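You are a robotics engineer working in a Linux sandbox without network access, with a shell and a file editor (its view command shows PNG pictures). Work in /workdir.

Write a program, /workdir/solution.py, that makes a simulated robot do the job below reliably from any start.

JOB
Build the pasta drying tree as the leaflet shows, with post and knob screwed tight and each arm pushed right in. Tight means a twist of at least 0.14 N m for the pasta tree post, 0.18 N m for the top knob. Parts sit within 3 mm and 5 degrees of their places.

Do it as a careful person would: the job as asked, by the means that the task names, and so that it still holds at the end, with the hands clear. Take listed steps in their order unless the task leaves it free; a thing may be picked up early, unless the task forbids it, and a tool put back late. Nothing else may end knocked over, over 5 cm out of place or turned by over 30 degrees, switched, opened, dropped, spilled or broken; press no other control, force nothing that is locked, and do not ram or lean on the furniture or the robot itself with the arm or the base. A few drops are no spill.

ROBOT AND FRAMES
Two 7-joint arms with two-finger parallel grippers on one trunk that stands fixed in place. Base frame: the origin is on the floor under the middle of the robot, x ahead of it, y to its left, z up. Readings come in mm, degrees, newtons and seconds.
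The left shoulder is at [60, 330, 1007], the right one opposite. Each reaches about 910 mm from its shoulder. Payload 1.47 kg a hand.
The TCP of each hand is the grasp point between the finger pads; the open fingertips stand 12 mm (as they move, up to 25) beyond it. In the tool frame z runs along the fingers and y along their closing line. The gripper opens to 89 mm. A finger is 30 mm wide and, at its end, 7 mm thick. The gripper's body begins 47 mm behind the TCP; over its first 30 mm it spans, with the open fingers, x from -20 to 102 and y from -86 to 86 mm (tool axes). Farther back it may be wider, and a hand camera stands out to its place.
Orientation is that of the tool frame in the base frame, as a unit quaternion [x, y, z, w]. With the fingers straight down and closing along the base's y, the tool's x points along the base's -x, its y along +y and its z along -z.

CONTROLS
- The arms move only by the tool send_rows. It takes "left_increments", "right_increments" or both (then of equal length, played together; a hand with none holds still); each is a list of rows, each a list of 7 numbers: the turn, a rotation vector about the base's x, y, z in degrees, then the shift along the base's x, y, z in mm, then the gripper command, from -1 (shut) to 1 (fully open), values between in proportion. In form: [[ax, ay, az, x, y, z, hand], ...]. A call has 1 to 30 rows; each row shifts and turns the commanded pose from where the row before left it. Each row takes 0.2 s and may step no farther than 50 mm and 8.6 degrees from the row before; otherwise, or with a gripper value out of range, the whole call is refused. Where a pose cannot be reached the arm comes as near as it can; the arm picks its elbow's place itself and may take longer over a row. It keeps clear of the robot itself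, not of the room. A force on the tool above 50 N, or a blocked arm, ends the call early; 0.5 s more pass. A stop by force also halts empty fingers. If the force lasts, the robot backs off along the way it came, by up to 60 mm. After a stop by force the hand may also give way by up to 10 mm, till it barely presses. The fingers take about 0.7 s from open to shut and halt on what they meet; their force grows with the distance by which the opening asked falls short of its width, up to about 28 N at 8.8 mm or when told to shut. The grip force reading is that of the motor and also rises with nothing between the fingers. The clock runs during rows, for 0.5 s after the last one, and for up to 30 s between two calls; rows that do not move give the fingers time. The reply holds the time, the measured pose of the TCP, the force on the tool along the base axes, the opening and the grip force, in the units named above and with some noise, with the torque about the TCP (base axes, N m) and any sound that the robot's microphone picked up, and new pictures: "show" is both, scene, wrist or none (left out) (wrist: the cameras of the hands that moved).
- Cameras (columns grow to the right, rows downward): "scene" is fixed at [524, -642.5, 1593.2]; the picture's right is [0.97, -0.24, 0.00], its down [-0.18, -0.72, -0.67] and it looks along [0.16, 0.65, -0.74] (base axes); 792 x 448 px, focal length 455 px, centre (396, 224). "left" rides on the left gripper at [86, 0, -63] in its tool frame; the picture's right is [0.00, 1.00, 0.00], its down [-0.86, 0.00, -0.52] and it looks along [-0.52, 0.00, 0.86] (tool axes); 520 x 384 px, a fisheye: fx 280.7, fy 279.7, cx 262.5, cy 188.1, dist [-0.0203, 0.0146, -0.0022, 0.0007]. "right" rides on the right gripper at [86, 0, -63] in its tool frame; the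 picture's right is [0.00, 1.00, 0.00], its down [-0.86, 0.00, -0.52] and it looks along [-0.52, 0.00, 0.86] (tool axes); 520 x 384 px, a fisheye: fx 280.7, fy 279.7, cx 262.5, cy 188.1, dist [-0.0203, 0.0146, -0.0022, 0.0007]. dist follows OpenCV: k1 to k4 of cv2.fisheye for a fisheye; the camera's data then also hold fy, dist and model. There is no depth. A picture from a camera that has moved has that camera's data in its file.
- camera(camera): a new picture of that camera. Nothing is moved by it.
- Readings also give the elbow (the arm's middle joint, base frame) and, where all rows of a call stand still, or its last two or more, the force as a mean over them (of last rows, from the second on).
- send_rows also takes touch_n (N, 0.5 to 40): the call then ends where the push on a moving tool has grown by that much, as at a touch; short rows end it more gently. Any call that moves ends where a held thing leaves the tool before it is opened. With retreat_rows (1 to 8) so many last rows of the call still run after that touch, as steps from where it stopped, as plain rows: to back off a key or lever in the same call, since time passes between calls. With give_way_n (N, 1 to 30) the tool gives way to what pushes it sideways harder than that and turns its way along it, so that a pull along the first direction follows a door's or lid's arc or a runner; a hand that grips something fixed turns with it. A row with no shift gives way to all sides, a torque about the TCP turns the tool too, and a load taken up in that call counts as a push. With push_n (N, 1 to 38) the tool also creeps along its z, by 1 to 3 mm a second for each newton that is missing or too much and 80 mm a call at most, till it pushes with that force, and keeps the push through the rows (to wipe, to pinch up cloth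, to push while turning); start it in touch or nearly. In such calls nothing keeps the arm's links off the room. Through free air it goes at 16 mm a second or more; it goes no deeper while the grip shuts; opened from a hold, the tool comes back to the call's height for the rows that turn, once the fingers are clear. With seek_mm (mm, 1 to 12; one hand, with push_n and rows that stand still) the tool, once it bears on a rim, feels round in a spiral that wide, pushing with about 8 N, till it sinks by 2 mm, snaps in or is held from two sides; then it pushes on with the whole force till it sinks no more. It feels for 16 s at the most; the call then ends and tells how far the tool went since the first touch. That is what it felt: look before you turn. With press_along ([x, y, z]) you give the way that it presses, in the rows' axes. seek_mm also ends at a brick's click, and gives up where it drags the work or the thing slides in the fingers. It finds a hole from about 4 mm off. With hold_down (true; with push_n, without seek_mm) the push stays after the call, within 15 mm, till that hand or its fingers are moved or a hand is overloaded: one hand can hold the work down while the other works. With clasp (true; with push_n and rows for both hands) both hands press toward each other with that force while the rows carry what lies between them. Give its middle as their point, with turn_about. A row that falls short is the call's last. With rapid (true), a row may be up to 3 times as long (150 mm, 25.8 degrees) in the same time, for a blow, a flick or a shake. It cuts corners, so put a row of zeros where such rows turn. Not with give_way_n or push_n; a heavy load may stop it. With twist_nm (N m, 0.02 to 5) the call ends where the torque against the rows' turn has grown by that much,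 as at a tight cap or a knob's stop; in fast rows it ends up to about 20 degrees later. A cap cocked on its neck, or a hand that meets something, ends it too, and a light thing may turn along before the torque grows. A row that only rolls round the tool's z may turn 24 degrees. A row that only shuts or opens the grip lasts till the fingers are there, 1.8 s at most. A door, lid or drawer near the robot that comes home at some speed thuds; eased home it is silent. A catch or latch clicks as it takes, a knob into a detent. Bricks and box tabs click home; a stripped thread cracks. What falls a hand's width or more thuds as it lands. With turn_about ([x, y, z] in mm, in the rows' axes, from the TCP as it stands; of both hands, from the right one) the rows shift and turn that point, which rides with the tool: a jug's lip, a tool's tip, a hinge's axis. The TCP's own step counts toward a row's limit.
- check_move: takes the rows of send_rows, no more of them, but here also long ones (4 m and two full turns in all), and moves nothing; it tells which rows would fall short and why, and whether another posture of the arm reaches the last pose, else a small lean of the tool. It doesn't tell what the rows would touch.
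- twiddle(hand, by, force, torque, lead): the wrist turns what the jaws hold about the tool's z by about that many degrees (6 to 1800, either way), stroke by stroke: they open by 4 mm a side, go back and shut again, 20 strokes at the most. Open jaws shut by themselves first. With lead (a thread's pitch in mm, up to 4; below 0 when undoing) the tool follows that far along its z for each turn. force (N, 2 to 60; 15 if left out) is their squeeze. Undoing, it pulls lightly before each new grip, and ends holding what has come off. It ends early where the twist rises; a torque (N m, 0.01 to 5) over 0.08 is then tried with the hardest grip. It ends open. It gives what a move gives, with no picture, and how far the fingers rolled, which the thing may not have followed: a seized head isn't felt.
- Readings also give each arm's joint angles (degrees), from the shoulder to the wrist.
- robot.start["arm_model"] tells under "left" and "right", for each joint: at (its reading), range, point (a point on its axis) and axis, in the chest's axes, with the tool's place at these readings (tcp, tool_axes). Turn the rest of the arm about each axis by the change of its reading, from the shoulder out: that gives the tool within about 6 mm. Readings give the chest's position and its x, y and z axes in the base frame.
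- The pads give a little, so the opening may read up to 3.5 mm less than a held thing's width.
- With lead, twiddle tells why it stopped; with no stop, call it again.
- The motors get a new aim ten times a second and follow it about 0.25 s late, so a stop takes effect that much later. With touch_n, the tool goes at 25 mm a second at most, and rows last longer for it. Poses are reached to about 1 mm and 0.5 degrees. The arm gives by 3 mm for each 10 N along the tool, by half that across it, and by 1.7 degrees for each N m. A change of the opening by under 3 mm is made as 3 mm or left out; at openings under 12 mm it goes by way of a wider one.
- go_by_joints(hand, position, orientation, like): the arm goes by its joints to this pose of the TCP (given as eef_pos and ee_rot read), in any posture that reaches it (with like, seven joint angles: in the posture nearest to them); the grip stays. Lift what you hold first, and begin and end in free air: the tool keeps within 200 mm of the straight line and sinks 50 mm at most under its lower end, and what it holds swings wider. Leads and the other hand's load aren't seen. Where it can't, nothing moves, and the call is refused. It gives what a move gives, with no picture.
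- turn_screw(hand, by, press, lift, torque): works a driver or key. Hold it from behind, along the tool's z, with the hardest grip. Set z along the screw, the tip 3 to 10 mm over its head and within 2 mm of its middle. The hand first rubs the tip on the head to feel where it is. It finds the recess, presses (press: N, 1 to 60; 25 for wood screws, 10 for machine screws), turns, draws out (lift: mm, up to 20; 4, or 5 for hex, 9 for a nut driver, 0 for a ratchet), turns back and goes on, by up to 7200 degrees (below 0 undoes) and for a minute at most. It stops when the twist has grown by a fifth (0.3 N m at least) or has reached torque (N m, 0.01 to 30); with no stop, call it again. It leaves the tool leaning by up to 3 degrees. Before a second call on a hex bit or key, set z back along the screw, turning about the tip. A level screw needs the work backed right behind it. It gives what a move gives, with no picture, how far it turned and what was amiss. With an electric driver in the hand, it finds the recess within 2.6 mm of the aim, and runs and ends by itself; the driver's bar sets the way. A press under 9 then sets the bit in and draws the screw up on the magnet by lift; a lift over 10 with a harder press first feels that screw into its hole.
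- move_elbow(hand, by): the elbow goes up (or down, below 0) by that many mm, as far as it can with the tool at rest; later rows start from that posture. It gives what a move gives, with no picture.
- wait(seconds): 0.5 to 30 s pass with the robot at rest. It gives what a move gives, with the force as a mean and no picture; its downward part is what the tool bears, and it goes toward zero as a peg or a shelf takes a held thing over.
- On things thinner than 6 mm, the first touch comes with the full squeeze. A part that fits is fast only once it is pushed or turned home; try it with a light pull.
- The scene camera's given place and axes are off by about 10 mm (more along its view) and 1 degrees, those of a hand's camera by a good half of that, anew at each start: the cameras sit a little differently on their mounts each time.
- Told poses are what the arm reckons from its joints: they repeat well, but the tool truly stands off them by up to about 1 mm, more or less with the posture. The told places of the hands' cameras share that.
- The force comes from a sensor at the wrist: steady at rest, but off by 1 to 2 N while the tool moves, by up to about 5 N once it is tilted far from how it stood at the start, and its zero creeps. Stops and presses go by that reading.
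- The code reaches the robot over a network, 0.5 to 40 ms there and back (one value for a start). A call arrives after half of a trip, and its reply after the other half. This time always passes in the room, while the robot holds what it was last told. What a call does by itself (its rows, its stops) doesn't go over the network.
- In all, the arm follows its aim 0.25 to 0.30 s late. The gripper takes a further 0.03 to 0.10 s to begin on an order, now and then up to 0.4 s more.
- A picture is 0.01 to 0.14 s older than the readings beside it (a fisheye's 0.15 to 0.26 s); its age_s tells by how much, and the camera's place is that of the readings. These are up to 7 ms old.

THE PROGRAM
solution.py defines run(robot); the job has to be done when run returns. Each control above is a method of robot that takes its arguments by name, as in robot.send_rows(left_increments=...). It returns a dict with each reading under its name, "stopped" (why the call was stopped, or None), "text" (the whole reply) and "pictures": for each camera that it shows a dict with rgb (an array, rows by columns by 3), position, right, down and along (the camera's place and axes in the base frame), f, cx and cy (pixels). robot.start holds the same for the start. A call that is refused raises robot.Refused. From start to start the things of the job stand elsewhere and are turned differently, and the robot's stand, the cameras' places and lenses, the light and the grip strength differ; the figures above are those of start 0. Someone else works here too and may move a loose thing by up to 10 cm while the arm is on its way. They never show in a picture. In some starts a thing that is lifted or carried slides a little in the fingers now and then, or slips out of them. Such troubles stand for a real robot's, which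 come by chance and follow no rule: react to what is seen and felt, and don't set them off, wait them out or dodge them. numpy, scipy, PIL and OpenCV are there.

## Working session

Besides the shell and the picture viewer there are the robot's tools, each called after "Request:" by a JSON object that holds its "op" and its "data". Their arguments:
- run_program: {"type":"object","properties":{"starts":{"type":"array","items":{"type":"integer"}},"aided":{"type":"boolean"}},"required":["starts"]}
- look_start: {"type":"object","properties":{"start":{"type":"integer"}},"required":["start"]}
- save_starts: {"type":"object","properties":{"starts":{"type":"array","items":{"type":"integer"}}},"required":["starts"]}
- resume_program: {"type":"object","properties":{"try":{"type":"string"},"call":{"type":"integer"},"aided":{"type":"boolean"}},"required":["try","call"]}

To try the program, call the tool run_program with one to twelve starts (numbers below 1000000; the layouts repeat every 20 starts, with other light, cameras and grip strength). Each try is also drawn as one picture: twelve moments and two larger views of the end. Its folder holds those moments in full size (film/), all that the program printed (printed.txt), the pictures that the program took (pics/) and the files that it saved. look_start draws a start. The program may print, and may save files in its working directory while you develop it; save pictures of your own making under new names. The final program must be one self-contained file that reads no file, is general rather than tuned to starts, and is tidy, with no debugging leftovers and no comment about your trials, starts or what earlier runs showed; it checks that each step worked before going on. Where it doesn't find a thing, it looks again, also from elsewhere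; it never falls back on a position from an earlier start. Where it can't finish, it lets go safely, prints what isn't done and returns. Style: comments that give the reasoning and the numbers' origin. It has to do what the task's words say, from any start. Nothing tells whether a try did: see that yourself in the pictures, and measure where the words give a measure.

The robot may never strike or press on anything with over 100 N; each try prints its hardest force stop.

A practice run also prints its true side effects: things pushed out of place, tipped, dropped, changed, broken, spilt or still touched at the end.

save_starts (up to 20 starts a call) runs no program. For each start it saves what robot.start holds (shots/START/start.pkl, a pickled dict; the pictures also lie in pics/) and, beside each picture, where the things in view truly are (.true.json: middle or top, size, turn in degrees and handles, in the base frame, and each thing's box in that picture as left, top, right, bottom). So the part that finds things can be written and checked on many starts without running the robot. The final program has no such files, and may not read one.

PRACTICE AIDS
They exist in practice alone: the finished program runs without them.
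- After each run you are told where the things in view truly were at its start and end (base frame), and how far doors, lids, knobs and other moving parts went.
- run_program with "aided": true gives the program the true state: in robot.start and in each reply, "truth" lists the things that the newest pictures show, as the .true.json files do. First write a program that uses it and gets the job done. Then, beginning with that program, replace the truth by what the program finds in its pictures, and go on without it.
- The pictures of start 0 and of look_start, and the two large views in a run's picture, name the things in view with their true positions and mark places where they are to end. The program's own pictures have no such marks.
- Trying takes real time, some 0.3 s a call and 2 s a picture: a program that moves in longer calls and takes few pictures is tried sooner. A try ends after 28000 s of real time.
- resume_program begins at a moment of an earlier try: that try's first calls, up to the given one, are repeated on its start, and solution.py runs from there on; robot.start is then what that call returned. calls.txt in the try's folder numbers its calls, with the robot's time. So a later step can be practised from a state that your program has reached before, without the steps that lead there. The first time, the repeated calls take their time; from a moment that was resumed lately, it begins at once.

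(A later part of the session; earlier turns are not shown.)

```bash
cd /workdir && cat src/c_view*
```

```text
# ---------------------------------------------------------------- pictures

class View:
    """One picture of a hand camera, with the tool's pose and the fingers' gap at the time."""

    def __init__(self, picture, tool, gap, mount, tint):
        axes = np.column_stack([picture[key] for key in ("right", "down", "along")])
        self.told = Pose(picture["position"], Rotation.from_matrix(axes).as_matrix())
        self.focal = vec(picture["f"], picture["fy"])
        self.centre = vec(picture["cx"], picture["cy"])
        self.dist = np.array(picture["dist"])
        self.picture, self.rgb, self.tool, self.gap = picture, picture["rgb"], tool, gap
        self.remount(mount)

        r, g, b = cv2.split(cv2.GaussianBlur(self.rgb.astype(np.float32), (0, 0), 0.7))
        # Colour counts more than brightness in an edge, so shadows' borders are weak.
        self.tones = cv2.merge([r - b, r - g, 0.2 * (r + g + b)])
        # Log ratios don't change with the light's strength. Warmth: trays -0.2, fingers 0.1,
        # woods over 0.4. Redness over that of the table (`tint`): dark wood 0.24, knob over 0.5.
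        red, yellow = np.log((r + 8) / (g + 8)), np.log((g + 8) / (b + 8))
        self.warmth = red + yellow
        self.warm = np.clip((self.warmth - 0.15) / 0.2, 0, 1)
        self.redness = red - 0.65 * yellow
        dark = np.clip((self.redness - tint - 0.08) / 0.1, 0, 1)
        bright = np.clip((self.redness - tint - 0.36) / 0.14, 0, 1)
        self.colours = {"pale": self.warm * (1 - dark), "dark": self.warm * (dark - bright),
                        "red": bright}

        # What the fingers, the lens's rim and the palm (at the bottom) hide. Before the mount
        # is known the fingers may stand 25 pixels off.
        mask = self.cover([tool(box(*b) * [1, side, 1]) for b in gripper_boxes(gap)
                           for side in (1, -1)], 3 if mount.any() else 25)
        rows, columns = np.indices(mask.shape)
        mask[np.hypot(columns - self.centre[0], rows - self.centre[1]) > 285] = 1
        mask[:3] = mask[-22:] = mask[:, :3] = mask[:, -3:] = 1
        self.blind = np.float32(mask)

    def remount(self, mount):
        """`mount` corrects the camera's told place: shift (mm) and turn (degrees), own axes."""
        self.eye = self.told * Pose(mount[:3], turn(mount[3:], 1))

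    def project(self, points):
        q = (points - self.eye.p) @ self.eye.R
        r = np.hypot(q[..., 0], q[..., 1]) + 1e-9
        angle = np.arctan2(r, q[..., 2])
        scale = angle * (1 + np.polyval([*self.dist[::-1], 0], angle ** 2)) / r
        return q[..., :2] * scale[..., None] * self.focal + self.centre

    @staticmethod
    def sample(image, pixels, outside=0.0):
        grid = np.float32(pixels).reshape(-1, pixels.shape[-2], 2)
        values = cv2.remap(image, grid, None, cv2.INTER_LINEAR, borderValue=outside)
        return values.reshape(pixels.shape[:-1] + image.shape[2:])

    def sees(self, points, others=()):
        """Which points are in the picture and behind neither the hand nor `others`."""
        seen = self.sample(self.blind, self.project(points), 1.0) < 0.1
        for part, pose in others:
            back = pose.inverse()
            seen &= ~part.hides(back(self.eye.p), back(points), 1.0)
        return seen

    def spread(self, line, step):
        """Points about `step` pixels apart along a polyline, with its direction there."""
        lengths = np.linalg.norm(np.diff(self.project(line), axis=0), axis=1) + 1e-9
        ends = np.cumsum(lengths)
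        at = np.arange(min(step, ends[-1]) / 2, ends[-1], step)
        i = np.searchsorted(ends, at)
        side = line[i + 1] - line[i]
        return line[i + 1] - side * ((ends[i] - at) / lengths[i])[:, None], unit(side)

    def silhouette(self, corners, step):
        """The outline of a convex solid: the hull of its corners as seen from the camera."""
        rays = unit(corners - self.eye.p)
        ahead = unit(rays.mean(0))
        across = unit(np.cross(self.eye.R[:, 1], ahead))
        flat = rays @ np.column_stack([across, np.cross(ahead, across)])
        flat *= 1000 / np.maximum(rays @ ahead, 0.02)[:, None]
        hull = cv2.convexHull(np.float32(flat), returnPoints=False)[:, 0]
        return self.spread(corners[np.append(hull, hull[0])], step)

    def cover(self, solids, margin=0):
        """The mask of the pixels that these solids fill."""
        mask = np.zeros(self.rgb.shape[:2], np.uint8)
        for corners in solids:
            outline = self.project(self.silhouette(corners, 3)[0])
            cv2.fillPoly(mask, [np.int32(np.round(outline))], 1)
        return cv2.dilate(mask, np.ones((2 * margin + 1,) * 2, np.uint8))

    def contour(self, part, pose, others=(), step=2.0):
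        """Points of the part's outline and marks that can be seen, with their directions."""
        pieces = [self.silhouette(pose(solid), step) for solid in part.solids]
        for line, normals in part.marks:
            line = pose(line)
            if np.all(normals @ pose.R.T @ unit(self.eye.p - line.mean(0)) > 0.25):
                pieces.append(self.spread(line, step))
        points, ways = (np.vstack(arrays) for arrays in zip(*pieces))
        seen = self.sees(points, others)
        if len(part.solids) > 1:
            back = pose.inverse()
            seen &= ~part.hides(back(self.eye.p), back(points), -0.3)
        return points[seen], ways[seen]

    def edges(self, points, ways, reach):
        """The strongest edge near each point, across its line: pixel, normal and strength."""
        pixels = self.project(points)
        normals = unit(self.project(points + 0.1 * ways) - pixels + 1e-12)[:, ::-1] * [1, -1]
        steps = np.arange(-reach - 1.5, reach + 1.6, 0.5)
        profile = self.sample(self.tones, pixels[:, None] + steps[:, None] * normals[:, None])
        slope = np.linalg.norm(profile[:, 3:] - profile[:, :-3], axis=2)
        steps = steps[:-3] + 0.75
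        peaks = slope[:, 1:-1] * (slope[:, 1:-1] >= slope[:, :-2]) * (slope[:, 1:-1] > slope[:, 2:])
        k = np.argmax(peaks / (1 + (steps[1:-1] / reach) ** 2), axis=1)
        n = np.arange(len(points))
        a, b, c = slope[n, k], slope[n, k + 1], slope[n, k + 2]
        offset = steps[k + 1] + 0.25 * np.clip((a - c) / np.minimum(a - 2 * b + c, -1e-6), -1, 1)
        return pixels + offset[:, None] * normals, normals, peaks[n, k]


# ---------------------------------------------------------------- fitting shapes to edges

def shifts(size, *ways):
    return [np.r_[size * np.asarray(way, float), 0, 0, 0] for way in ways]


def turns(size, *axes):
    return [np.r_[0, 0, 0, size * np.asarray(axis, float)] for axis in axes]


# Twists (shift, turn) that a fit may use; their size is about what the start may be off by.
SLIDE, RISE, SPIN = shifts(5, [1, 0, 0], [0, 1, 0]), shifts(3, UP), turns(5, UP)
WEAK_EDGE = 6.0     # the grain of the picture makes slopes of up to about 5


def robust_step(residuals, count, strength, reach):
    """One linearised least-squares step that discounts weak edges and far ones."""
    r = residuals(np.zeros(count))
    J = np.column_stack([(residuals(e * 0.01) - r) / 0.01 for e in np.eye(count)])
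    x = np.zeros(count)
    for _ in range(10):
        w = np.clip(strength / 20, 0, 1) / (1 + ((r + J @ x) / (0.45 * reach)) ** 2) ** 2
        x = -np.linalg.solve(J.T @ (J * w[:, None]) + 0.5 * np.eye(count), J.T @ (w * r))
    return x


def narrowing(reach):
    return [r for r in (16, 11, 7, 5, 3) if r <= reach] + [2, 2]


def agreement(view, part, pose, others=()):
    """The share of the visible contour that has an edge. The part's two ends and two flanks
    count alike, else any long strip would pass for an arm."""
    points, ways = view.contour(part, pose, others)
    if len(points) < 20:
        return 0.0
    # An edge may be off by a pixel or, from close by, by the 0.6 mm that the shapes are good to.
    slack = np.maximum(1.0, 0.6 * view.focal[0] / np.linalg.norm(points - view.eye.p, axis=1))
    pixels, _, strength = view.edges(points, ways, 2)
    good = (np.linalg.norm(pixels - view.project(points), axis=1) < slack) & (strength > WEAK_EDGE)
    if abs(pose.axis[2]) > 0.7:
        return float(good.mean())
    local = pose.inverse()(points)
    flank = np.abs(ways @ pose.axis) > 0.7
    side = np.where(flank, (points - pose.p) @ np.cross(pose.axis, view.eye.p - pose.p), local[:, 2])
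    groups = [good[(flank == f) & ((side > 0) == s)] for f in (0, 1) for s in (0, 1)]
    shares = [g.mean() for g in groups if len(g) >= 3]
    return float(0.7 * np.mean(shares) + 0.3 * min(shares))


def fit(views, part, pose, freedom, reach=7, others=()):
    """Moves the part by the `freedom` twists till its contour lies on the pictures' edges.
    Returns the pose and its agreement with the last picture."""
    freedom = np.array(freedom)
    for r in narrowing(reach):
        matches = []
        for view in views:
            points, ways = view.contour(part, pose, others)
            if len(points) < 20:
                return pose, 0.0
            matches.append((view, pose.inverse()(points), *view.edges(points, ways, r)))

        def residuals(x):
            moved = pose.nudged(x @ freedom)
            return np.concatenate([np.sum((view.project(moved(local)) - pixels) * normals, 1)
                                   for view, local, pixels, normals, _ in matches])

        strength = np.concatenate([m[-1] for m in matches])
        pose = pose.nudged(robust_step(residuals, len(freedom), strength, r) @ freedom)
    return pose, agreement(views[-1], part, pose, others)


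def best(*fits):
    return max(fits, key=lambda pose_and_score: pose_and_score[1])


def colour_share(view, part, pose, others=()):
    """How much of the part's place has the part's colour; 0 if little of it is in view."""
    points = []
    for solid in map(pose, part.solids):
        middle, outline = solid.mean(0), view.silhouette(solid, 3)[0]
        points += [middle + share * (outline - middle) for share in (0.5, 0.7, 0.85)]
    points = np.vstack(points)
    points += unit(view.eye.p - points) * part.width / 2        # out to the part's near side
    seen = view.sees(points, others)
    if seen.mean() < 0.3:
        return 0.0
    return float(view.sample(view.colours[part.colour], view.project(points[seen])).mean())


def calibrate(views, foot):
    """The camera's mount from pictures of the foot taken with open fingers. The fingers tie
    the camera to the tool, the foot seen from several sides settles how it is turned.
    Returns the mount, the foot's pose and the worst agreement of a picture."""
    first = views[0]
    # The fingers are dark and stay put: the pictures' brightest pixels show them alone.
    fingers = View(dict(first.picture, rgb=np.max([v.rgb for v in views], axis=0)),
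                   first.tool, first.gap, np.zeros(6), 0)
    y = first.gap / 2
    pads = [box((-14.75, 14.75), (s * (y + 0.45), s * (y + 8.1)), (-40, 11)) for s in (1, -1)]
    sizes = vec(6, 6, 6, 0.6, 0.6, 0.6, 8, 8)
    state = np.zeros(8)

    def apply(x):
        for view in views + [fingers]:
            view.remount(x[:6])
        return vec(x[6], x[7], 0)

    for round_, reach in enumerate((16, 11, 7, 3, 7, 5, 3, 2, 2)):
        shift = apply(state)
        matches = []
        for view in views:
            points, ways = view.contour(FOOT, foot.shifted(shift))
            keep = points[:, 2] > (TABLE_Z + 5 if reach < 5 else 0)     # the base lies in shadow
            if keep.any():
                matches.append((view, points[keep] - shift, 1,
                                *view.edges(points[keep], ways[keep], reach)))
        for pad in pads if round_ > 3 else ():
            points, ways = fingers.silhouette(fingers.tool(pad), 1.0)
            local = fingers.tool.inverse()(points)
            # Only near its tip is the pad free of the knuckle; its corners are rounded.
            keep = ((local[:, 2] > np.where(local[:, 0] > 0, 2, -25))
                    & (np.linalg.norm(local[:, None] - pad, axis=2).min(1) > 1.5))
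            matches.append((fingers, points[keep], 0,
                            *fingers.edges(points[keep], ways[keep], reach)))

        def residuals(x):
            moved = apply(state + x * sizes)
            return np.concatenate([np.sum((view.project(points + k * moved) - pixels) * normals, 1)
                                   for view, points, k, pixels, normals, _ in matches])

        state += sizes * robust_step(residuals, 8, np.concatenate([m[-1] for m in matches]), reach)
    foot = foot.shifted(apply(state))
    return state[:6], foot, min(agreement(view, FOOT, foot) for view in views)


# ---------------------------------------------------------------- finding loose parts

def resting_poses(part, fallen=False):
    """How a part rests in its tray, or after a fall: poses at the origin, one for each yaw."""
    def on_side(step, height):
        period = 360 if part in (POST, KNOB) else 180
        return [lying([0, 0, TRAY_Z + height], a) for a in range(0, period, step)]

    if part is FOOT:
        return [standing([0, 0, TABLE_Z])]
    if part.length > 100:       # the racks hold the post's axis 22 above the tray, an arm's 17
        return on_side(3, part.width / 2 if fallen else 22 if part is POST else 17)
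    if part.sides:
        z = (TABLE_Z if fallen else TRAY_Z) - part.low
        return [standing([0, 0, z], a) for a in range(0, 360 // part.sides, 10)]
    return on_side(15, part.width / 2) if fallen else [standing([0, 0, TRAY_Z - part.low])]


def is_astray(part, pose):
    """Whether the part has to be put right before it can be taken for the tree."""
    if part in (LONG, SHORT):
        return pose.p[2] != TRAY_Z + 17
    return part in (SPACER, KNOB) and pose.axis[2] < 0.5


def footprint_kernel(part, pose, cell):
    """Weights that give the colour within the part's footprint less that in a band round it."""
    half = int(np.abs(pose(np.vstack(part.solids))[:, :2]).max() / cell) + 5
    fine = np.zeros((4 * (2 * half + 1),) * 2, np.uint8)
    for solid in part.solids:
        corners = np.int32(np.round((pose(solid)[:, :2] / cell + half) * 4 + 1.5))
        cv2.fillConvexPoly(fine, cv2.convexHull(corners), 1)
    away = cv2.distanceTransform(1 - fine, cv2.DIST_L2, 3) * cell / 4
    inside, band = (cv2.resize(np.float32(m), None, fx=0.25, fy=0.25, interpolation=cv2.INTER_AREA)
                    for m in (fine, (away > 2) & (away < 8)))
    return inside / inside.sum() - band / band.sum()


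def guesses(view, part, poses, count, others, cell=2.0):
    """The `count` places where the picture, seen from above, best shows the part's footprint."""
    xs, ys = np.arange(440, 1000, cell), view.eye.p[1] + np.arange(-420, 420, cell)
    level = poses[0](vec(0, 0, part.high if part.colour == "dark" else 0))[2]
    pixels = view.project(np.stack([*np.meshgrid(xs, ys), np.full((len(ys), len(xs)), level)], -1))
    hidden = np.maximum(view.blind, view.cover([p(s) for o, p in others for s in o.solids]))
    plan = view.sample((view.colours[part.colour] - 0.3) * (1 - hidden), pixels)
    scores, which = np.full(plan.shape, -1, np.float32), np.zeros(plan.shape, int)
    for i, pose in enumerate(poses):
        score = cv2.filter2D(plan, -1, footprint_kernel(part, pose, cell))
        which[score > scores] = i
        scores = np.maximum(scores, score)
    found = []
    while len(found) < count and scores.max() > 0.25:
        row, column = np.unravel_index(np.argmax(scores), scores.shape)
        pose = poses[which[row, column]].shifted(vec(xs[column], ys[row], 0))
        found.append(pose)
        for solid in part.solids:
            corners = cv2.convexHull(np.int32((pose(solid)[:, :2] - [xs[0], ys[0]]) / cell))
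            cv2.fillConvexPoly(scores, corners, -1)
            cv2.polylines(scores, [corners], True, -1, 5)
    return found


def between_ends(view, part, pose):
    """Slides a long part along its axis to where most of it has its colour."""
    line = pose(np.outer(np.arange(part.low - 30, part.high + 30), UP))
    colour = view.sample((view.colours[part.colour] - 0.5) * (1 - view.blind), view.project(line))
    sums = np.convolve(colour, np.ones(int(part.length)), "valid")
    offsets = np.arange(len(sums)) - 30
    return pose.shifted(pose.axis * offsets[np.argmax(sums - 0.02 * np.abs(offsets))])


def refit(view, part, pose, others=()):
    """Fits a resting part near `pose`. Returns the pose and its agreement, 0 if the colour is wrong."""
    freedom = SLIDE + (SPIN if part.sides or pose.axis[2] < 0.9 else [])
    if part.length > 100 and is_astray(part, pose):     # it may lie on a rack or on other arms
        freedom = freedom + RISE
    pose, score = fit([view], part, pose, freedom, 7, others)
    if part.length > 100 and score < 0.9:
        again = fit([view], part, between_ends(view, part, pose), freedom, 5, others)
        pose, score = best((pose, score), again)
    return pose, score * (colour_share(view, part, pose, others) > 0.5)


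def find(view, part, count=1, others=(), fallen=False):
    """Up to `count` such parts in the picture, the clearest first."""
    fits = [refit(view, part, guess, others)
            for guess in guesses(view, part, resting_poses(part, fallen), count + 2, others)]
    found = []
    for pose, score in sorted(fits, key=lambda f: -f[1]):
        if score > 0.62 and all(norm(pose.p - other.p) > 0.8 * part.width for other in found):
            found.append(pose)
    return found[:count]


def table_tint(view):
    """The redness of the table, which is most of what is warm in an overview."""
    return float(np.median(view.redness[(view.warm > 0.9) & (view.blind < 0.5)]))


def free_spot(views, foot, wish, radius, cell=4.0):
    """The place nearest to `wish` with bare table for that radius round it, else the foot's."""
    xs, ys = np.arange(400, 900, cell), np.arange(-300, 300, cell)
    plan = np.stack([*np.meshgrid(xs, ys), np.full((len(ys), len(xs)), TABLE_Z)], -1)
    under_foot = np.linalg.norm(plan - foot, axis=2) < 100
    seen, wooden = under_foot.copy(), np.ones(plan.shape[:2], bool)
    for view in views:
        pixels = view.project(plan)
        shown = view.sample(view.blind, pixels, 1.0) < 0.1
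        warmth = cv2.medianBlur(view.sample(view.warmth, pixels), 5)
        wooden &= ~shown | under_foot | (warmth > np.percentile(warmth[shown], 75) - 0.4)
        seen |= shown
    # The floor may be wooden too, so the table counts only as far as the trays reach.
    front = max(xs[(wooden.mean(0) > 0.9) & (xs < foot[0])], default=0) - 15
    free = np.pad(np.uint8(seen & wooden & (xs > front)), 1)
    spots = plan[cv2.distanceTransform(free, cv2.DIST_L2, 5)[1:-1, 1:-1] > radius / cell]
    return min(spots, key=lambda p: norm(p - wish), default=foot)
```

```bash
cd /workdir && cat src/d_hand*
```

```text
# ---------------------------------------------------------------- a hand

class Setback(Exception):
    """A step didn't work out this time."""


class Shortfall(Setback):
    """The arm couldn't get there from its present posture."""


class TreeLost(Setback):
    """The tree isn't seen where it was."""


WIDE = 88.8     # the fingers' full opening
HIGH = 1085.0   # at this height the fingers pass over the finished tree


def facing(tool):
    """The azimuth that a tool pose made by lean() looks towards."""
    return azimuth_of(tool.R[:, 1]) + 90


def is_level(tool):
    """Whether the fingers point within 25 degrees of level, with the camera on top."""
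    return tool.R[2, 0] > 0.9


def hand_boxes(gap):
    """Both fingers, the palm with the camera, and the wrist, as boxes in the tool frame."""
    fingers = gripper_boxes(gap)
    mirrored = [(xs, (-ys[1], -ys[0]), zs) for xs, ys, zs in fingers]
    return fingers + mirrored + [((-20, 102), (-45, 45), (-77, -47)),
                                 ((-45, 110), (-50, 50), (-130, -77)),
                                 ((-50, 50), (-50, 50), (-300, -130))]


def clearance(tool, gap, points):
    """How far the nearest of the points is from the hand."""
    if not len(points):
        return np.inf
    boxes = np.array(hand_boxes(gap), float)
    local = tool.inverse()(points)[:, None]
    outside = np.maximum(np.maximum(boxes[..., 0] - local, local - boxes[..., 1]), 0)
    return float(np.linalg.norm(outside, axis=2).min())


class Hand:
    def __init__(self, robot, side, readings):
        self.robot, self.side, self.readings = robot, side, readings
        self.sign = 1 if side == LEFT else -1
        self.shoulder = vec(60, 330 * self.sign, 1007)
        # Its places of rest beside the tree: looking down, and level for the work on the post.
        self.rest = Pose([540, 420 * self.sign, HIGH], lean(0, 31))
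        self.level_rest = Pose([740, 400 * self.sign, 1000], lean(0, 80))
        self.opening = WIDE
        self.mount, self.tint = np.zeros(6), 0.0
        self.part, self.hold = None, None       # what it holds, and that in the tool frame
        self.origin = None                      # the tool pose that puts it back

    def reading(self, name):
        return np.array(self.readings[f"{self.side}_{name}"], float)

    @property
    def pose(self):
        return Pose(self.reading("eef_pos"), Rotation.from_quat(self.reading("ee_rot")).as_matrix())

    @property
    def gap(self):
        return float(self.reading("finger_gap"))

    @property
    def twist(self):
        return self.reading("torque")[2]

    @property
    def load(self):
        """What the hand holds, as a list of (part, pose)."""
        return [(self.part, self.pose * self.hold)] if self.part else []

    def bearing(self, point):
        return azimuth_of(point - self.shoulder)

    def reaches(self, tool):
        """From the arm's model: the wrist lies 247 behind the TCP and 76 off the tool's line
        (on the far side for a level hand), and gets 649 from the shoulder. 630 keeps the
        elbow bent."""
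        q = tool.inverse()(self.shoulder) + vec(0, 0, 247)
        return np.hypot(np.hypot(q[0], q[1]) + (76 if is_level(tool) else -76), q[2]) < 630

    def within_reach(self, tool):
        """The pose, drawn level towards the shoulder as far as that takes."""
        way = -heading(self.bearing(tool.p))
        return tool.shifted(way * next((d for d in range(0, 300, 5)
                                        if self.reaches(tool.shifted(way * d))), 0))

    def rows(self, start, goal, step, turn_step=8.0):
        twist = np.r_[turn_between(start.R, goal.R), goal.p - start.p]
        count = int(max(1, np.ceil(norm(twist[:3]) / turn_step), np.ceil(norm(twist[3:]) / step)))
        return [twist / count] * count

    def send(self, rows, **options):
        """Plays rows of (turn, shift) with the present opening. Tells whether they were stopped."""
        grip = min(self.opening / (WIDE / 2) - 1, 1.0)
        rows = [[*map(float, row), float(grip)] for row in rows]
        for i in range(0, len(rows), 30):
            reply = self.robot.send_rows(**{self.side + "_increments": rows[i:i + 30]}, **options)
            self.readings.update(reply)
            if reply["stopped"]:
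                break
        if self.part and (self.gap < self.part.width / 3 or "left the" in str(reply["stopped"])):
            name, self.part = self.part.name, None
            raise Setback(f"the {name} slipped out of the fingers")
        return bool(reply["stopped"])

    def move(self, *goals, step=40.0, turn_step=8.0, exact=False):
        """Goes through free air by way of the goals. The arm sags by 1 to 3 mm, differently
        from place to place, so an exact move ends with corrections."""
        path = [self.pose, *goals]
        rows = [row for a, b in zip(path, path[1:]) for row in self.rows(a, b, step, turn_step)]
        for _ in range(4 if exact else 1):
            if self.send(rows + [np.zeros(6)] * exact):
                raise Setback(f"the {self.side} hand met something on its way")
            rows = self.rows(self.pose, goals[-1], step)
            if norm(rows[0][3:]) < 0.6 and norm(rows[0][:3]) < 0.35:
                break
        if norm(self.pose.p - goals[-1].p) > 15:
            raise Shortfall(f"the {self.side} hand fell short of its aim")

    def shift(self, by, step=20.0):
        self.move(self.pose.shifted(by), step=step)

    def feel(self, by, force, step=5.0):
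        """Shifts till it touches something with that force. Tells whether it did."""
        return self.send(self.rows(self.pose, self.pose.shifted(by), step), touch_n=force)

    def worm(self, way, length, force, sense):
        """Feels its way along the held arm's line, half a mm a row, rolling the arm by 5 degrees
        to either side. Tells whether it touched something with that force."""
        rows = [np.r_[way * sense * (2.5 if (i + 2) % 8 < 4 else -2.5), way * 0.5]
                for i in range(int(np.clip(2 * length, 4, 30)))]
        return self.send(rows, turn_about=(self.pose.R @ self.hold.p).tolist(), touch_n=force)

    def stir(self, radius, press):
        """One small level circle, pressing that many mm on downwards."""
        path = [vec(0, 0, 0), *(radius * heading(a) - press * UP for a in range(0, 361, 45)),
                -press * UP]
        self.send([np.r_[0, 0, 0, step] for step in np.diff(path, axis=0)])

    def swing(self, centre, degrees, step=8.0, **options):
        """Turns about the vertical line through `centre`. Tells whether it was stopped."""
        count = int(np.ceil(abs(degrees) / step))
        return self.send([vec(0, 0, degrees / count, 0, 0, 0)] * count,
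                         turn_about=at_height(centre - self.pose.p, 0).tolist(), **options)

    def open(self, width):
        self.part, self.opening = None, width
        self.send([np.zeros(6)])

    def shut_on(self, width):
        """Shuts the fingers. Tells whether they met something that wide (the pads give 3.5)."""
        self.open(0)
        return -4.5 < self.gap - width < 3

    def look(self):
        """A picture may be 0.26 s older than its readings, so the hand has to be at rest."""
        for _ in range(4):
            before = self.pose
            self.send([np.zeros(6)])
            if norm(self.pose.p - before.p) < 0.6:
                break
        picture = self.robot.camera(camera=self.side)["pictures"][self.side]
        return View(picture, self.pose, self.gap, self.mount, self.tint)

    def raise_elbow(self):
        """Stroke after stroke, the elbow creeps sideways and down."""
        if abs(self.reading("joint angles")[2]) > 20:
            self.readings.update(self.robot.move_elbow(hand=self.side, by=100))

    def take_posture(self, goal):
        """Goes to the goal by the joints, elbow up and nothing twisted. Rows let the joints drift
        towards their stops, most of all where the tool swings through the forearm's line."""
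        joints = self.reading("joint angles")
        if norm(self.pose.p - goal.p) < 20 and np.abs(joints[::2]).max() < 25:
            return
        try:
            self.readings.update(self.robot.go_by_joints(
                hand=self.side, position=goal.p.tolist(),
                orientation=Rotation.from_matrix(goal.R).as_quat().tolist(),
                like=[0, 0, 0, 120, 0, -60 if is_level(goal) else 50, 0]))
        except self.robot.Refused:
            self.move(goal)
```

```bash
cd /workdir && cat src/e_tree* && sed -n 1,330p src/f_job.py
```

```text
# ---------------------------------------------------------------- the tree so far

ARM_OF = {HEX: LONG, SQUARE: SHORT}
SEAT = 10.5     # an arm that is right in ends this far from the tree's axis


def surface(things):
    """Points on the (part, pose) pairs, close enough together to check a hand's clearance."""
    points = [np.empty((0, 3))]
    for part, pose in things:
        for solid in part.solids:
            low, high = solid[:, 2].min(), solid[:, 2].max()
            if part.sides:
                base = solid[:part.sides]
                solid = np.vstack(np.linspace(base, np.roll(base, 1, axis=0), 8, endpoint=False))
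            else:
                radius = np.linalg.norm(solid[:, :2], axis=1).max()
                solid = ring(radius, 0, int(8 + radius))
            heights = np.linspace(low, high, int((high - low) / 8) + 2)
            points += [pose(solid * [1, 1, 0] + z * UP) for z in heights]
    return np.vstack(points)


class Tree:
    """What has been built, in a frame under the foot's middle that turns with the hubs."""

    def __init__(self, foot):
        self.frame = foot
        self.stack = {FOOT: standing([0, 0, 0])}
        self.arms = set()       # the filled holes, as (hub, number)

    def point(self, z):
        return at_height(self.frame.p, z)

    def pose_of(self, part):
        return self.frame * self.stack[part]

    def add(self, part, yaw=0.0, above=0.0):
        self.stack[part] = self.frame.inverse() * standing(self.point(TREE_Z[part] + above), yaw)

    def free_holes(self, hub):
        return [hole for hole in range(hub.sides) if (hub, hole) not in self.arms]

    def hole_azimuth(self, hub, hole):
        """The way in which an arm is pushed into that hole."""
        return self.pose_of(hub).yaw + hole * 360 / hub.sides

    def arm_pose(self, hub, hole, tip=SEAT, roll=0.0):
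        """An arm in line with the hole, its tip that far from the axis, rolled about itself."""
        azimuth = self.hole_azimuth(hub, hole)
        centre = self.pose_of(hub).p - heading(azimuth) * (tip + ARM_OF[hub].length / 2)
        return lying(centre, azimuth) * standing([0, 0, 0], roll)

    def arm_things(self):
        return [(ARM_OF[hub], self.arm_pose(hub, hole)) for hub, hole in self.arms]

    def things(self):
        return [(part, self.pose_of(part)) for part in self.stack] + self.arm_things()

    def shape(self, parts):
        """These parts of the stack as one."""
        places = [(part, self.stack[part]) for part in parts]
        return Part("tree", "dark", 200, [pose(s) for part, pose in places for s in part.solids],
                    [(pose(line), normals @ pose.R.T)
                     for part, pose in places for line, normals in part.marks])

    def besides(self, pose):
        """All of the tree but the part that is there."""
        return [thing for thing in self.things() if norm(thing[1].p - pose.p) > 1]

    def locate(self, view, others=(), spin=False):
        """Brings the frame up to date from a picture; its turn only with `spin`, which needs
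        a good view of the upper hub. Tells whether the tree was seen there."""
        hubs = [hub for hub in (SQUARE, HEX) if spin and hub in self.stack]
        shape, others = self.shape(self.stack), self.arm_things() + list(others)
        frame, score = fit([view], shape, self.frame, SLIDE, 11, others)
        # From close by, a few mm are more pixels than a fit spans.
        for start in [frame.shifted(6 * heading(a)) for a in range(0, 360, 60) if score < 0.7]:
            frame, score = best((frame, score), fit([view], shape, start, SLIDE, 11, others))
        before, self.frame = self.frame, frame
        if hubs:
            frame = frame.swung(frame.p, self.turn_of(view, hubs[0]))
            frame, score = fit([view], shape, frame, SLIDE, 5, others)
        self.frame = frame if score > 0.5 else before
        return score > 0.5

    def turn_of(self, view, hub):
        """By how much the hub is seen to be turned from its pose in the model; 0 if unclear."""
        pose = self.pose_of(hub)
        others = self.besides(pose)
        seen, score = fit([view], hub, pose, SLIDE + SPIN, 7, others)
        for start in [pose.swung(pose.p, a) for a in (10, -10, 20, -20, 30, -30) if score < 0.7]:
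            seen, score = best((seen, score), fit([view], hub, start, SLIDE + SPIN, 7, others))
        return wrap(seen.yaw - pose.yaw, 360 / hub.sides) if score > 0.5 else 0.0

    def height_of(self, view, part):
        """The height at which a part of the stack is seen, or None."""
        others = self.besides(self.pose_of(part))
        pose, score = fit([view], part, self.pose_of(part), RISE, 7, others)
        return pose.p[2] if score > 0.5 and colour_share(view, part, pose, others) > 0.5 else None

    def tip_of(self, view, hub, hole):
        """How far from the axis the tip of the hole's arm is, going by its outer end, or None if
        no arm is seen. The play in the hole lets an arm droop by about 2 degrees."""
        part, seated = ARM_OF[hub], self.arm_pose(hub, hole)
        others, side = self.besides(seated), seated.R[:, 1]
        drooped = seated.nudged(np.r_[-0.03 * part.length / 2 * UP, -2 * side])
        freedom = shifts(5, seated.axis) + shifts(2, side) + turns(1, UP)
        drooped, _ = fit([view], part, drooped, freedom[1:], 7, others)      # the flanks first
        # Pale wood on the table has a weaker end than some edges beyond it. So the searches for
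        # it are narrow, and each mm further out has to fit a little better.
        fits = [fit([view], part, drooped.shifted(-out * seated.axis), freedom, 3, others)
                for out in range(0, 16, 3)]
        pose, score = max(fits, key=lambda f: f[1] - 0.01 * norm(f[0].p - drooped.p))
        if score < 0.55 or colour_share(view, part, pose, others) < 0.5:
            return None
        return SEAT + (seated.p - pose.p) @ seated.axis

# ---------------------------------------------------------------- grasps

HOVER = 55.0        # from this far over a grasp they pass over whatever lies in the trays
CAMERA = vec(86, 0, -63)
STEEP = 58.0        # the most that the hand can lean at a part in a tray


def aimed_at(target, azimuth, tilt, distance):
    """The tool pose whose camera has the target in the middle of its picture."""
    R = lean(azimuth, tilt)
    return Pose(target - R @ (distance * vec(-0.52, 0, 0.86) + CAMERA), R)


def way_down(hand, tool):
    """From over the trays to just above a grasp. The hand leans forward only at the end: higher
    up that would put the tool in line with the forearm under an upright upper arm, where the
    joints whirl."""
    steep = lean(facing(tool), 22)
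    return [hand.within_reach(Pose(at_height(tool.p, z), steep))
            for z in (1000, tool.p[2] + HOVER + 15)] + [tool.shifted(HOVER * UP)]


def grasps(hand, part, pose, tilt):
    """The tool poses and openings that take a resting part so that it can be fitted, best first.
    The TCP lies over the part's middle so that the fingertips keep 2 mm off the tray."""
    ahead = hand.bearing(pose.p)
    if part is POST:        # fingers down, so that the post stands upright in a level hand
        place = pose(vec(0, 0, -30))
        return [(Pose(at_height(place, max(place[2] + 8, TRAY_Z + 27)), lean(azimuth_of(pose.axis), 0)), 48)]
    if part in (LONG, SHORT):
        azimuth = ahead + wrap(azimuth_of(pose.axis) - ahead, 180)
        if is_astray(part, pose):       # by the very tips of the fingers
            return [(Pose(at_height(pose.p, max(pose.p[2], TRAY_Z + 5) + 21.5), lean(azimuth, t)), 24) for t in (0,)]
        return [(Pose(pose.p + 13.5 * UP, lean(azimuth, tilt)), 24)]
    if is_astray(part, pose):
        # Along its axis with its top towards the robot, if it can be; else only to turn it round.
        off = wrap(azimuth_of(-pose.axis) - ahead, 180 if part is SPACER else 360)
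        return [(Pose(at_height(pose.p, TRAY_Z + 31) - 10 * heading(ahead + a), lean(ahead + a, t)), 66)
                for a in (off, wrap(off, 90)) for t in (STEEP, 45) if abs(a) < 60]
    if part.sides:          # across a pair of faces
        period = 360 / part.sides
        first = ahead + wrap(pose.yaw + 90 - ahead, period)
        azimuths = first + period * vec(0, 1, -1, 2, -2)
    else:
        azimuths = ahead + vec(0, 20, -20, 40, -40, 60, -60, 80, -80)
    rise = {SPACER: 12, KNOB: 15}.get(part, 16)
    return [(Pose(pose.p + rise * UP, lean(azimuth, tilt)), part.width + spare)
            for spare in (24, 12) for azimuth in sorted(azimuths, key=lambda a: abs(a - ahead))]


def arm_hold(backwards):
    """An arm's pose in the tool frame, with its tip ahead of the fingers or behind them."""
    tool = Pose(13.5 * UP, lean(180, 25) if backwards else lean(0, 35))
    return tool.inverse() * lying([0, 0, 0], 0)


def centred(hold, part):
    """A part's pose in the tool frame once the fingers have drawn it to their middle."""
    R = hold.R
    if part.length > 100:       # along the pads, pointing forward
        axis = unit(hold.axis * [1, 0, 1]) * np.sign(hold.axis[0])
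        R = np.column_stack([np.cross([0, -1, 0], axis), [0, -1, 0], axis])
    if part.sides:
        R = R @ turn(UP, wrap(azimuth_of(R[1]), 360 / part.sides))
    return Pose(hold.p * [1, 0, 1], R)


# ---------------------------------------------------------------- the job

# A way to screw: the grip's height and width, the hand's leans to choose from, a stroke's sweep
# and its step in a row (degrees), the turns expected, and the twist to be met so many times.
Way = namedtuple("Way", "z width tilts sweep step turns twist times")
UPRIGHT = (10, 15, 20, 25, 30, 35)
# Each part is run down quickly from above, then tightened slowly to 0.06 N m over the job's
# twist, for the sensor's error. The fingers slip on the post's thin part at about 0.2 N m, so
# a level hand tightens it by its thick part.
SCREWING = {POST: (Way(1003, 16, UPRIGHT, 120, 8, 4, 0.12, 2), Way(885, 26, (75,), 40, 1, 0, 0.20, 2)),
            KNOB: (Way(1049, 33, UPRIGHT, 120, 8, 6, 0.13, 2), Way(1047, 33, UPRIGHT, 40, 1, 0, 0.25, 2))}
PLAY = {POST: 5, KNOB: 6}       # how far over their final height they rest before they are screwed


class Job:
    def __init__(self, robot):
        readings = dict(robot.start)
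        self.left, self.right = (Hand(robot, side, readings) for side in (LEFT, RIGHT))
        self.tree = None
        self.trays = {}
        self.places = {}        # where a part of each kind last rested properly
        self.spot = None        # where the tree is to stand
        self.grasps_tried = []
        self.tried = None       # the part or the hole that an unfinished step was working on

    # ---- getting about

    def park(self, hand):
        """Out of the other hand's way, beside the shoulder."""
        if norm(hand.pose.p - hand.rest.p) > 20:
            with suppress(Shortfall):
                if is_level(hand.pose):
                    hand.move(hand.level_rest)
                else:
                    self.rise(hand)
                    hand.move(hand.rest)
        hand.take_posture(hand.rest)

    def call(self, hand):
        """Gets the hand ready for a step."""
        self.park(self.right if hand is self.left else self.left)
        self.park(hand)
        return hand

    def rise(self, hand, z=HIGH):
        """Straight up, or towards the shoulder where the arm's reach asks for it."""
        tool = hand.pose
        if tool.p[2] < z - 10:
            hand.move(hand.within_reach(Pose(at_height(tool.p, z), tool.R)), step=30)

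    def calibrate(self, hand):
        for y in (120, 0, 240, -120):
            hand.move(Pose([560, y * hand.sign, 1060], lean(0, 31)))
            view = hand.look()
            hand.tint = table_tint(view)
            view = View(view.picture, view.tool, view.gap, hand.mount, hand.tint)
            for foot in guesses(view, FOOT, resting_poses(FOOT), 1, ()):
                if colour_share(view, FOOT, foot) < 0.6:
                    continue
                views = [view]
                # The foot falls in another part of each picture: azimuth, tilt, distance, aim.
                for azimuth, tilt, distance, aside in ((-35, 50, 300, (0, 70)), (0, 20, 260, (-40, 0)),
                                                       (35, 45, 300, (0, -70)), (0, 45, 230, (20, 0))):
                    azimuth += hand.bearing(foot.p)
                    target = standing(foot.p, azimuth)(vec(*aside, 28))
                    hand.move(aimed_at(target, azimuth, tilt, distance))
                    views.append(hand.look())
                mount, foot, score = calibrate(views, foot)
                if score > 0.3:     # lower if the foot was moved between the pictures
                    hand.mount = mount
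                    views[0].remount(mount)
                    return foot, views[0]
        raise Setback("the foot wasn't found")

    def get_ready(self):
        for hand in (self.left, self.right):
            hand.take_posture(hand.rest)
        _, from_right = self.calibrate(self.call(self.right))
        foot, from_left = self.calibrate(self.call(self.left))
        self.tree = Tree(foot)
        # From the arm's model: about here each hand reaches all round the tree.
        self.spot = free_spot([from_right, from_left], foot.p, vec(640, 40, TABLE_Z), 115)
        # The trays lie to the two sides of the foot.
        self.trays = {hand: foot.p + vec(0, 310 * hand.sign, 0) for hand in (self.left, self.right)}

    # ---- picking up

    def survey(self, hand, part):
        """Looks over the hand's tray, then round it, till such a part is seen; then the same for
        one that has fallen. Returns their poses, nearest to the tree first, and all loose parts."""
        kinds = (POST, LONG) if hand is self.left else (HEX, SQUARE, SPACER, KNOB, SHORT)
        views, built = [], self.tree.things()

        def look_round():
            for dx, dy in ((0, 0), (-70, -130), (70, 110), (70, -130), (-70, 110)):
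                spot = self.trays[hand] + vec(dx - 96, dy * hand.sign, 0)
                self.rise(hand)
                hand.move(Pose(at_height(spot, 1070), lean(0, 22)))
                views.append(hand.look())
                yield views[-1], False
            yield from ((view, True) for view in views)

        for view, fallen in look_round():
            loose = [(kind, pose) for kind in kinds if self.missing(kind)
                     for pose in find(view, kind, self.missing(kind), built, fallen and kind is part)]
            poses = [pose for kind, pose in loose if kind is part]
            if poses:
                return sorted(poses, key=lambda p: norm((p.p - self.tree.frame.p)[:2])), loose
        raise Setback(f"no {part.name} was found")

    def missing(self, part):
        if part in (LONG, SHORT):
            hub = HEX if part is LONG else SQUARE
            return hub.sides - sum(filled is hub for filled, _ in self.tree.arms)
        return int(part not in self.tree.stack)

    def failures(self, tool):
        return sum(norm(tool.p - other.p) < 5 and norm(turn_between(other.R, tool.R)) < 5
                   for other in self.grasps_tried)

    def choose_grasp(self, hand, part, pose, tilt, loose):
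        """Of the grasps in reach that keep the hand clear of the other parts, the first among
        those tried least. Returns its tool pose and opening, or None."""
        points = surface([thing for thing in loose if thing[1] is not pose] + self.tree.things())
        for tool, opening in sorted(grasps(hand, part, pose, tilt), key=lambda g: self.failures(g[0])):
            path = [tool.shifted(UP * z) for z in (0, 20, HOVER)]
            if all(hand.reaches(p) and clearance(p, opening, points) > 2 for p in path):
                return tool, opening
        return None

    def pick(self, hand, part, tilt):
        """Takes such a part out of its tray, with the hand leaning that much."""
        for _ in range(8):
            poses, loose = self.survey(hand, part)
            options = [(pose, *grasp) for pose in poses
                       if (grasp := self.choose_grasp(hand, part, pose, tilt, loose))]
            if not options:
                continue
            pose, tool, hand.opening = min(options, key=lambda option: self.failures(option[1]))
            try:
                hand.move(*way_down(hand, tool))
                self.take(hand, part, pose, tilt, [thing for thing in loose if thing[1] is not pose])
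            finally:
                self.grasps_tried.append(tool)
            hand.move(*way_down(hand, hand.pose.shifted(-HOVER * UP))[::-1], step=25)
            if not is_astray(part, pose):
                self.places[part] = pose
                if hand.part:
                    return
            elif hand.part:
                self.put_right(hand)
        raise Setback(f"the {part.name} couldn't be picked up")

    def take(self, hand, part, pose, tilt, neighbours):
        """Someone may move the part meanwhile, so it is looked at again from just above and
        from between the fingers. Ends above it again, with it or without."""
        pose, score = refit(hand.look(), part, pose)
        grasp = score > 0.55 and self.choose_grasp(hand, part, pose, tilt, neighbours)
        if not grasp:
            return
        tool, hand.opening = grasp
        hand.move(tool.shifted(HOVER * UP), exact=True)
        if not hand.feel(-HOVER * UP, 4):
            hand.move(tool, exact=True)
            seen, score = refit(hand.look(), part, pose)
            if score > 0.45 and norm(seen.p - pose.p) < 3:
                hold = centred(hand.pose.inverse() * seen, part)
                if hand.shut_on(part.width) or is_astray(part, pose) and hand.gap > part.width:
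                    hand.part, hand.hold, hand.origin = part, hold, hand.pose
                else:
                    hand.open(grasp[1])
        hand.move(tool.shifted(HOVER * UP), step=12)

    def put_back(self, hand):
        """Sets what the hand holds down where it was taken."""
        origin = hand.origin
        self.park(hand)
        hand.move(*way_down(hand, origin), step=30, exact=True)
        hand.feel(-(HOVER + 3) * UP, 4)
        hand.open(hand.gap + 16)
        hand.move(*way_down(hand, origin)[::-1], step=25)

    def put_right(self, hand):
        """Lays a fallen arm into a free place of its rack. A lying spacer or knob goes to the
        six-sided hub's old place, where the hand can lean backwards: tipped up by 70 degrees,
        it settles on its end. If the grip doesn't allow that, it is laid down ready for it."""
        part, pose = hand.load[0]
        if part in (LONG, SHORT):
            if part in self.places:
                slot = self.places[part]
                azimuth = wrap(azimuth_of(slot.axis), 180)
                hand.origin = Pose(slot.p + 21.5 * UP, lean(azimuth, 0))
        else:
            spot = self.places[HEX].p
            ahead, tilt = hand.bearing(spot), np.degrees(np.arccos(-hand.origin.axis[2]))
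            off = wrap(azimuth_of(-pose.axis) - facing(hand.pose), 180 if part is SPACER else 360)
            if abs(off) < 15 and tilt > STEEP - 3:
                R = lean(ahead, STEEP - 70)
                hand.origin = Pose(at_height(spot, TRAY_Z + part.length / 2) - R @ hand.hold.p, R)
            else:
                azimuth = ahead - np.clip(off, -60, 60)
                hand.origin = Pose(at_height(spot, hand.origin.p[2]), lean(azimuth, tilt))
        self.put_back(hand)

    def sight_tree(self, hand, spin=False):
        """Looks at the tree from where the hand is."""
        view = hand.look()
        if not self.tree.locate(view, hand.load, spin):
            raise TreeLost("the tree isn't where it was")
        return view

    def find_tree(self):
        """Looks for the tree afresh from above, in case it has been moved."""
        hand, tree = self.call(self.right), self.tree
        for y in (0, 120, -120):
            hand.move(Pose([560, y, HIGH + 30], lean(0, 31)))
            view, before = hand.look(), tree.frame
            for foot in guesses(view, FOOT, resting_poses(FOOT), 1, ()):
                tree.frame = Pose(foot.p, before.R)
                if tree.locate(view, spin=True):
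                    return
                tree.frame = before
        raise TreeLost("the tree wasn't found again")

    # ---- the stack

    def over_tree(self, hand, z, azimuth, back=0.0):
        """The tool pose that holds its part upright on the tree's axis, or `back` short of it."""
        tool = standing(self.tree.point(z)) * hand.hold.inverse()
        return tool.swung(self.tree.frame.p, azimuth - facing(tool)).shifted(-back * heading(azimuth))

    def lower(self, hand, z):
        """Lowers the part till it rests, which has to be at about that height. Where it catches
        on an edge, ever wider circles find the way; the foot would slide under a harder search."""
        def left():
            return hand.load[0][1].p[2] - z

        start, catches, level = hand.pose, 0, np.inf
        for _ in range(15):
            if left() < 10 or not hand.feel((7 - left()) * UP, 4):
                hand.feel(-(left() + 7) * UP, 3, step=1.5)
            catches, level = catches + 1 if level - left() < 2 else 1, left()
            if level < 2.5 or catches > 3:
                break
            hand.stir(catches + 0.5, 2)
        # The post's place in the fingers is known to 2.5 mm; on its hole's rim it is 6 too high.
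        if not -6 < left() < 4:
            hand.move(start, step=10)
            raise Setback(f"the {hand.part.name} didn't go on")

    def inspect(self, hand, part, above=0.0):
        """Looks at a part of the stack from the side, then from two other sides if need be.
        Tells whether it is there, standing about that much over its final height."""
        tree = self.tree
        if is_level(hand.pose):
            self.park(hand)
        for aside in (0, 25, -25):
            azimuth = hand.bearing(tree.frame.p) + aside
            self.rise(hand)
            hand.move(aimed_at(tree.point(max(TREE_Z[part], 970)) - 110 * heading(azimuth),
                               azimuth, 40, 200))
            view = self.sight_tree(hand, spin=True)
            for hub in {HEX, SQUARE} & set(tree.stack):
```

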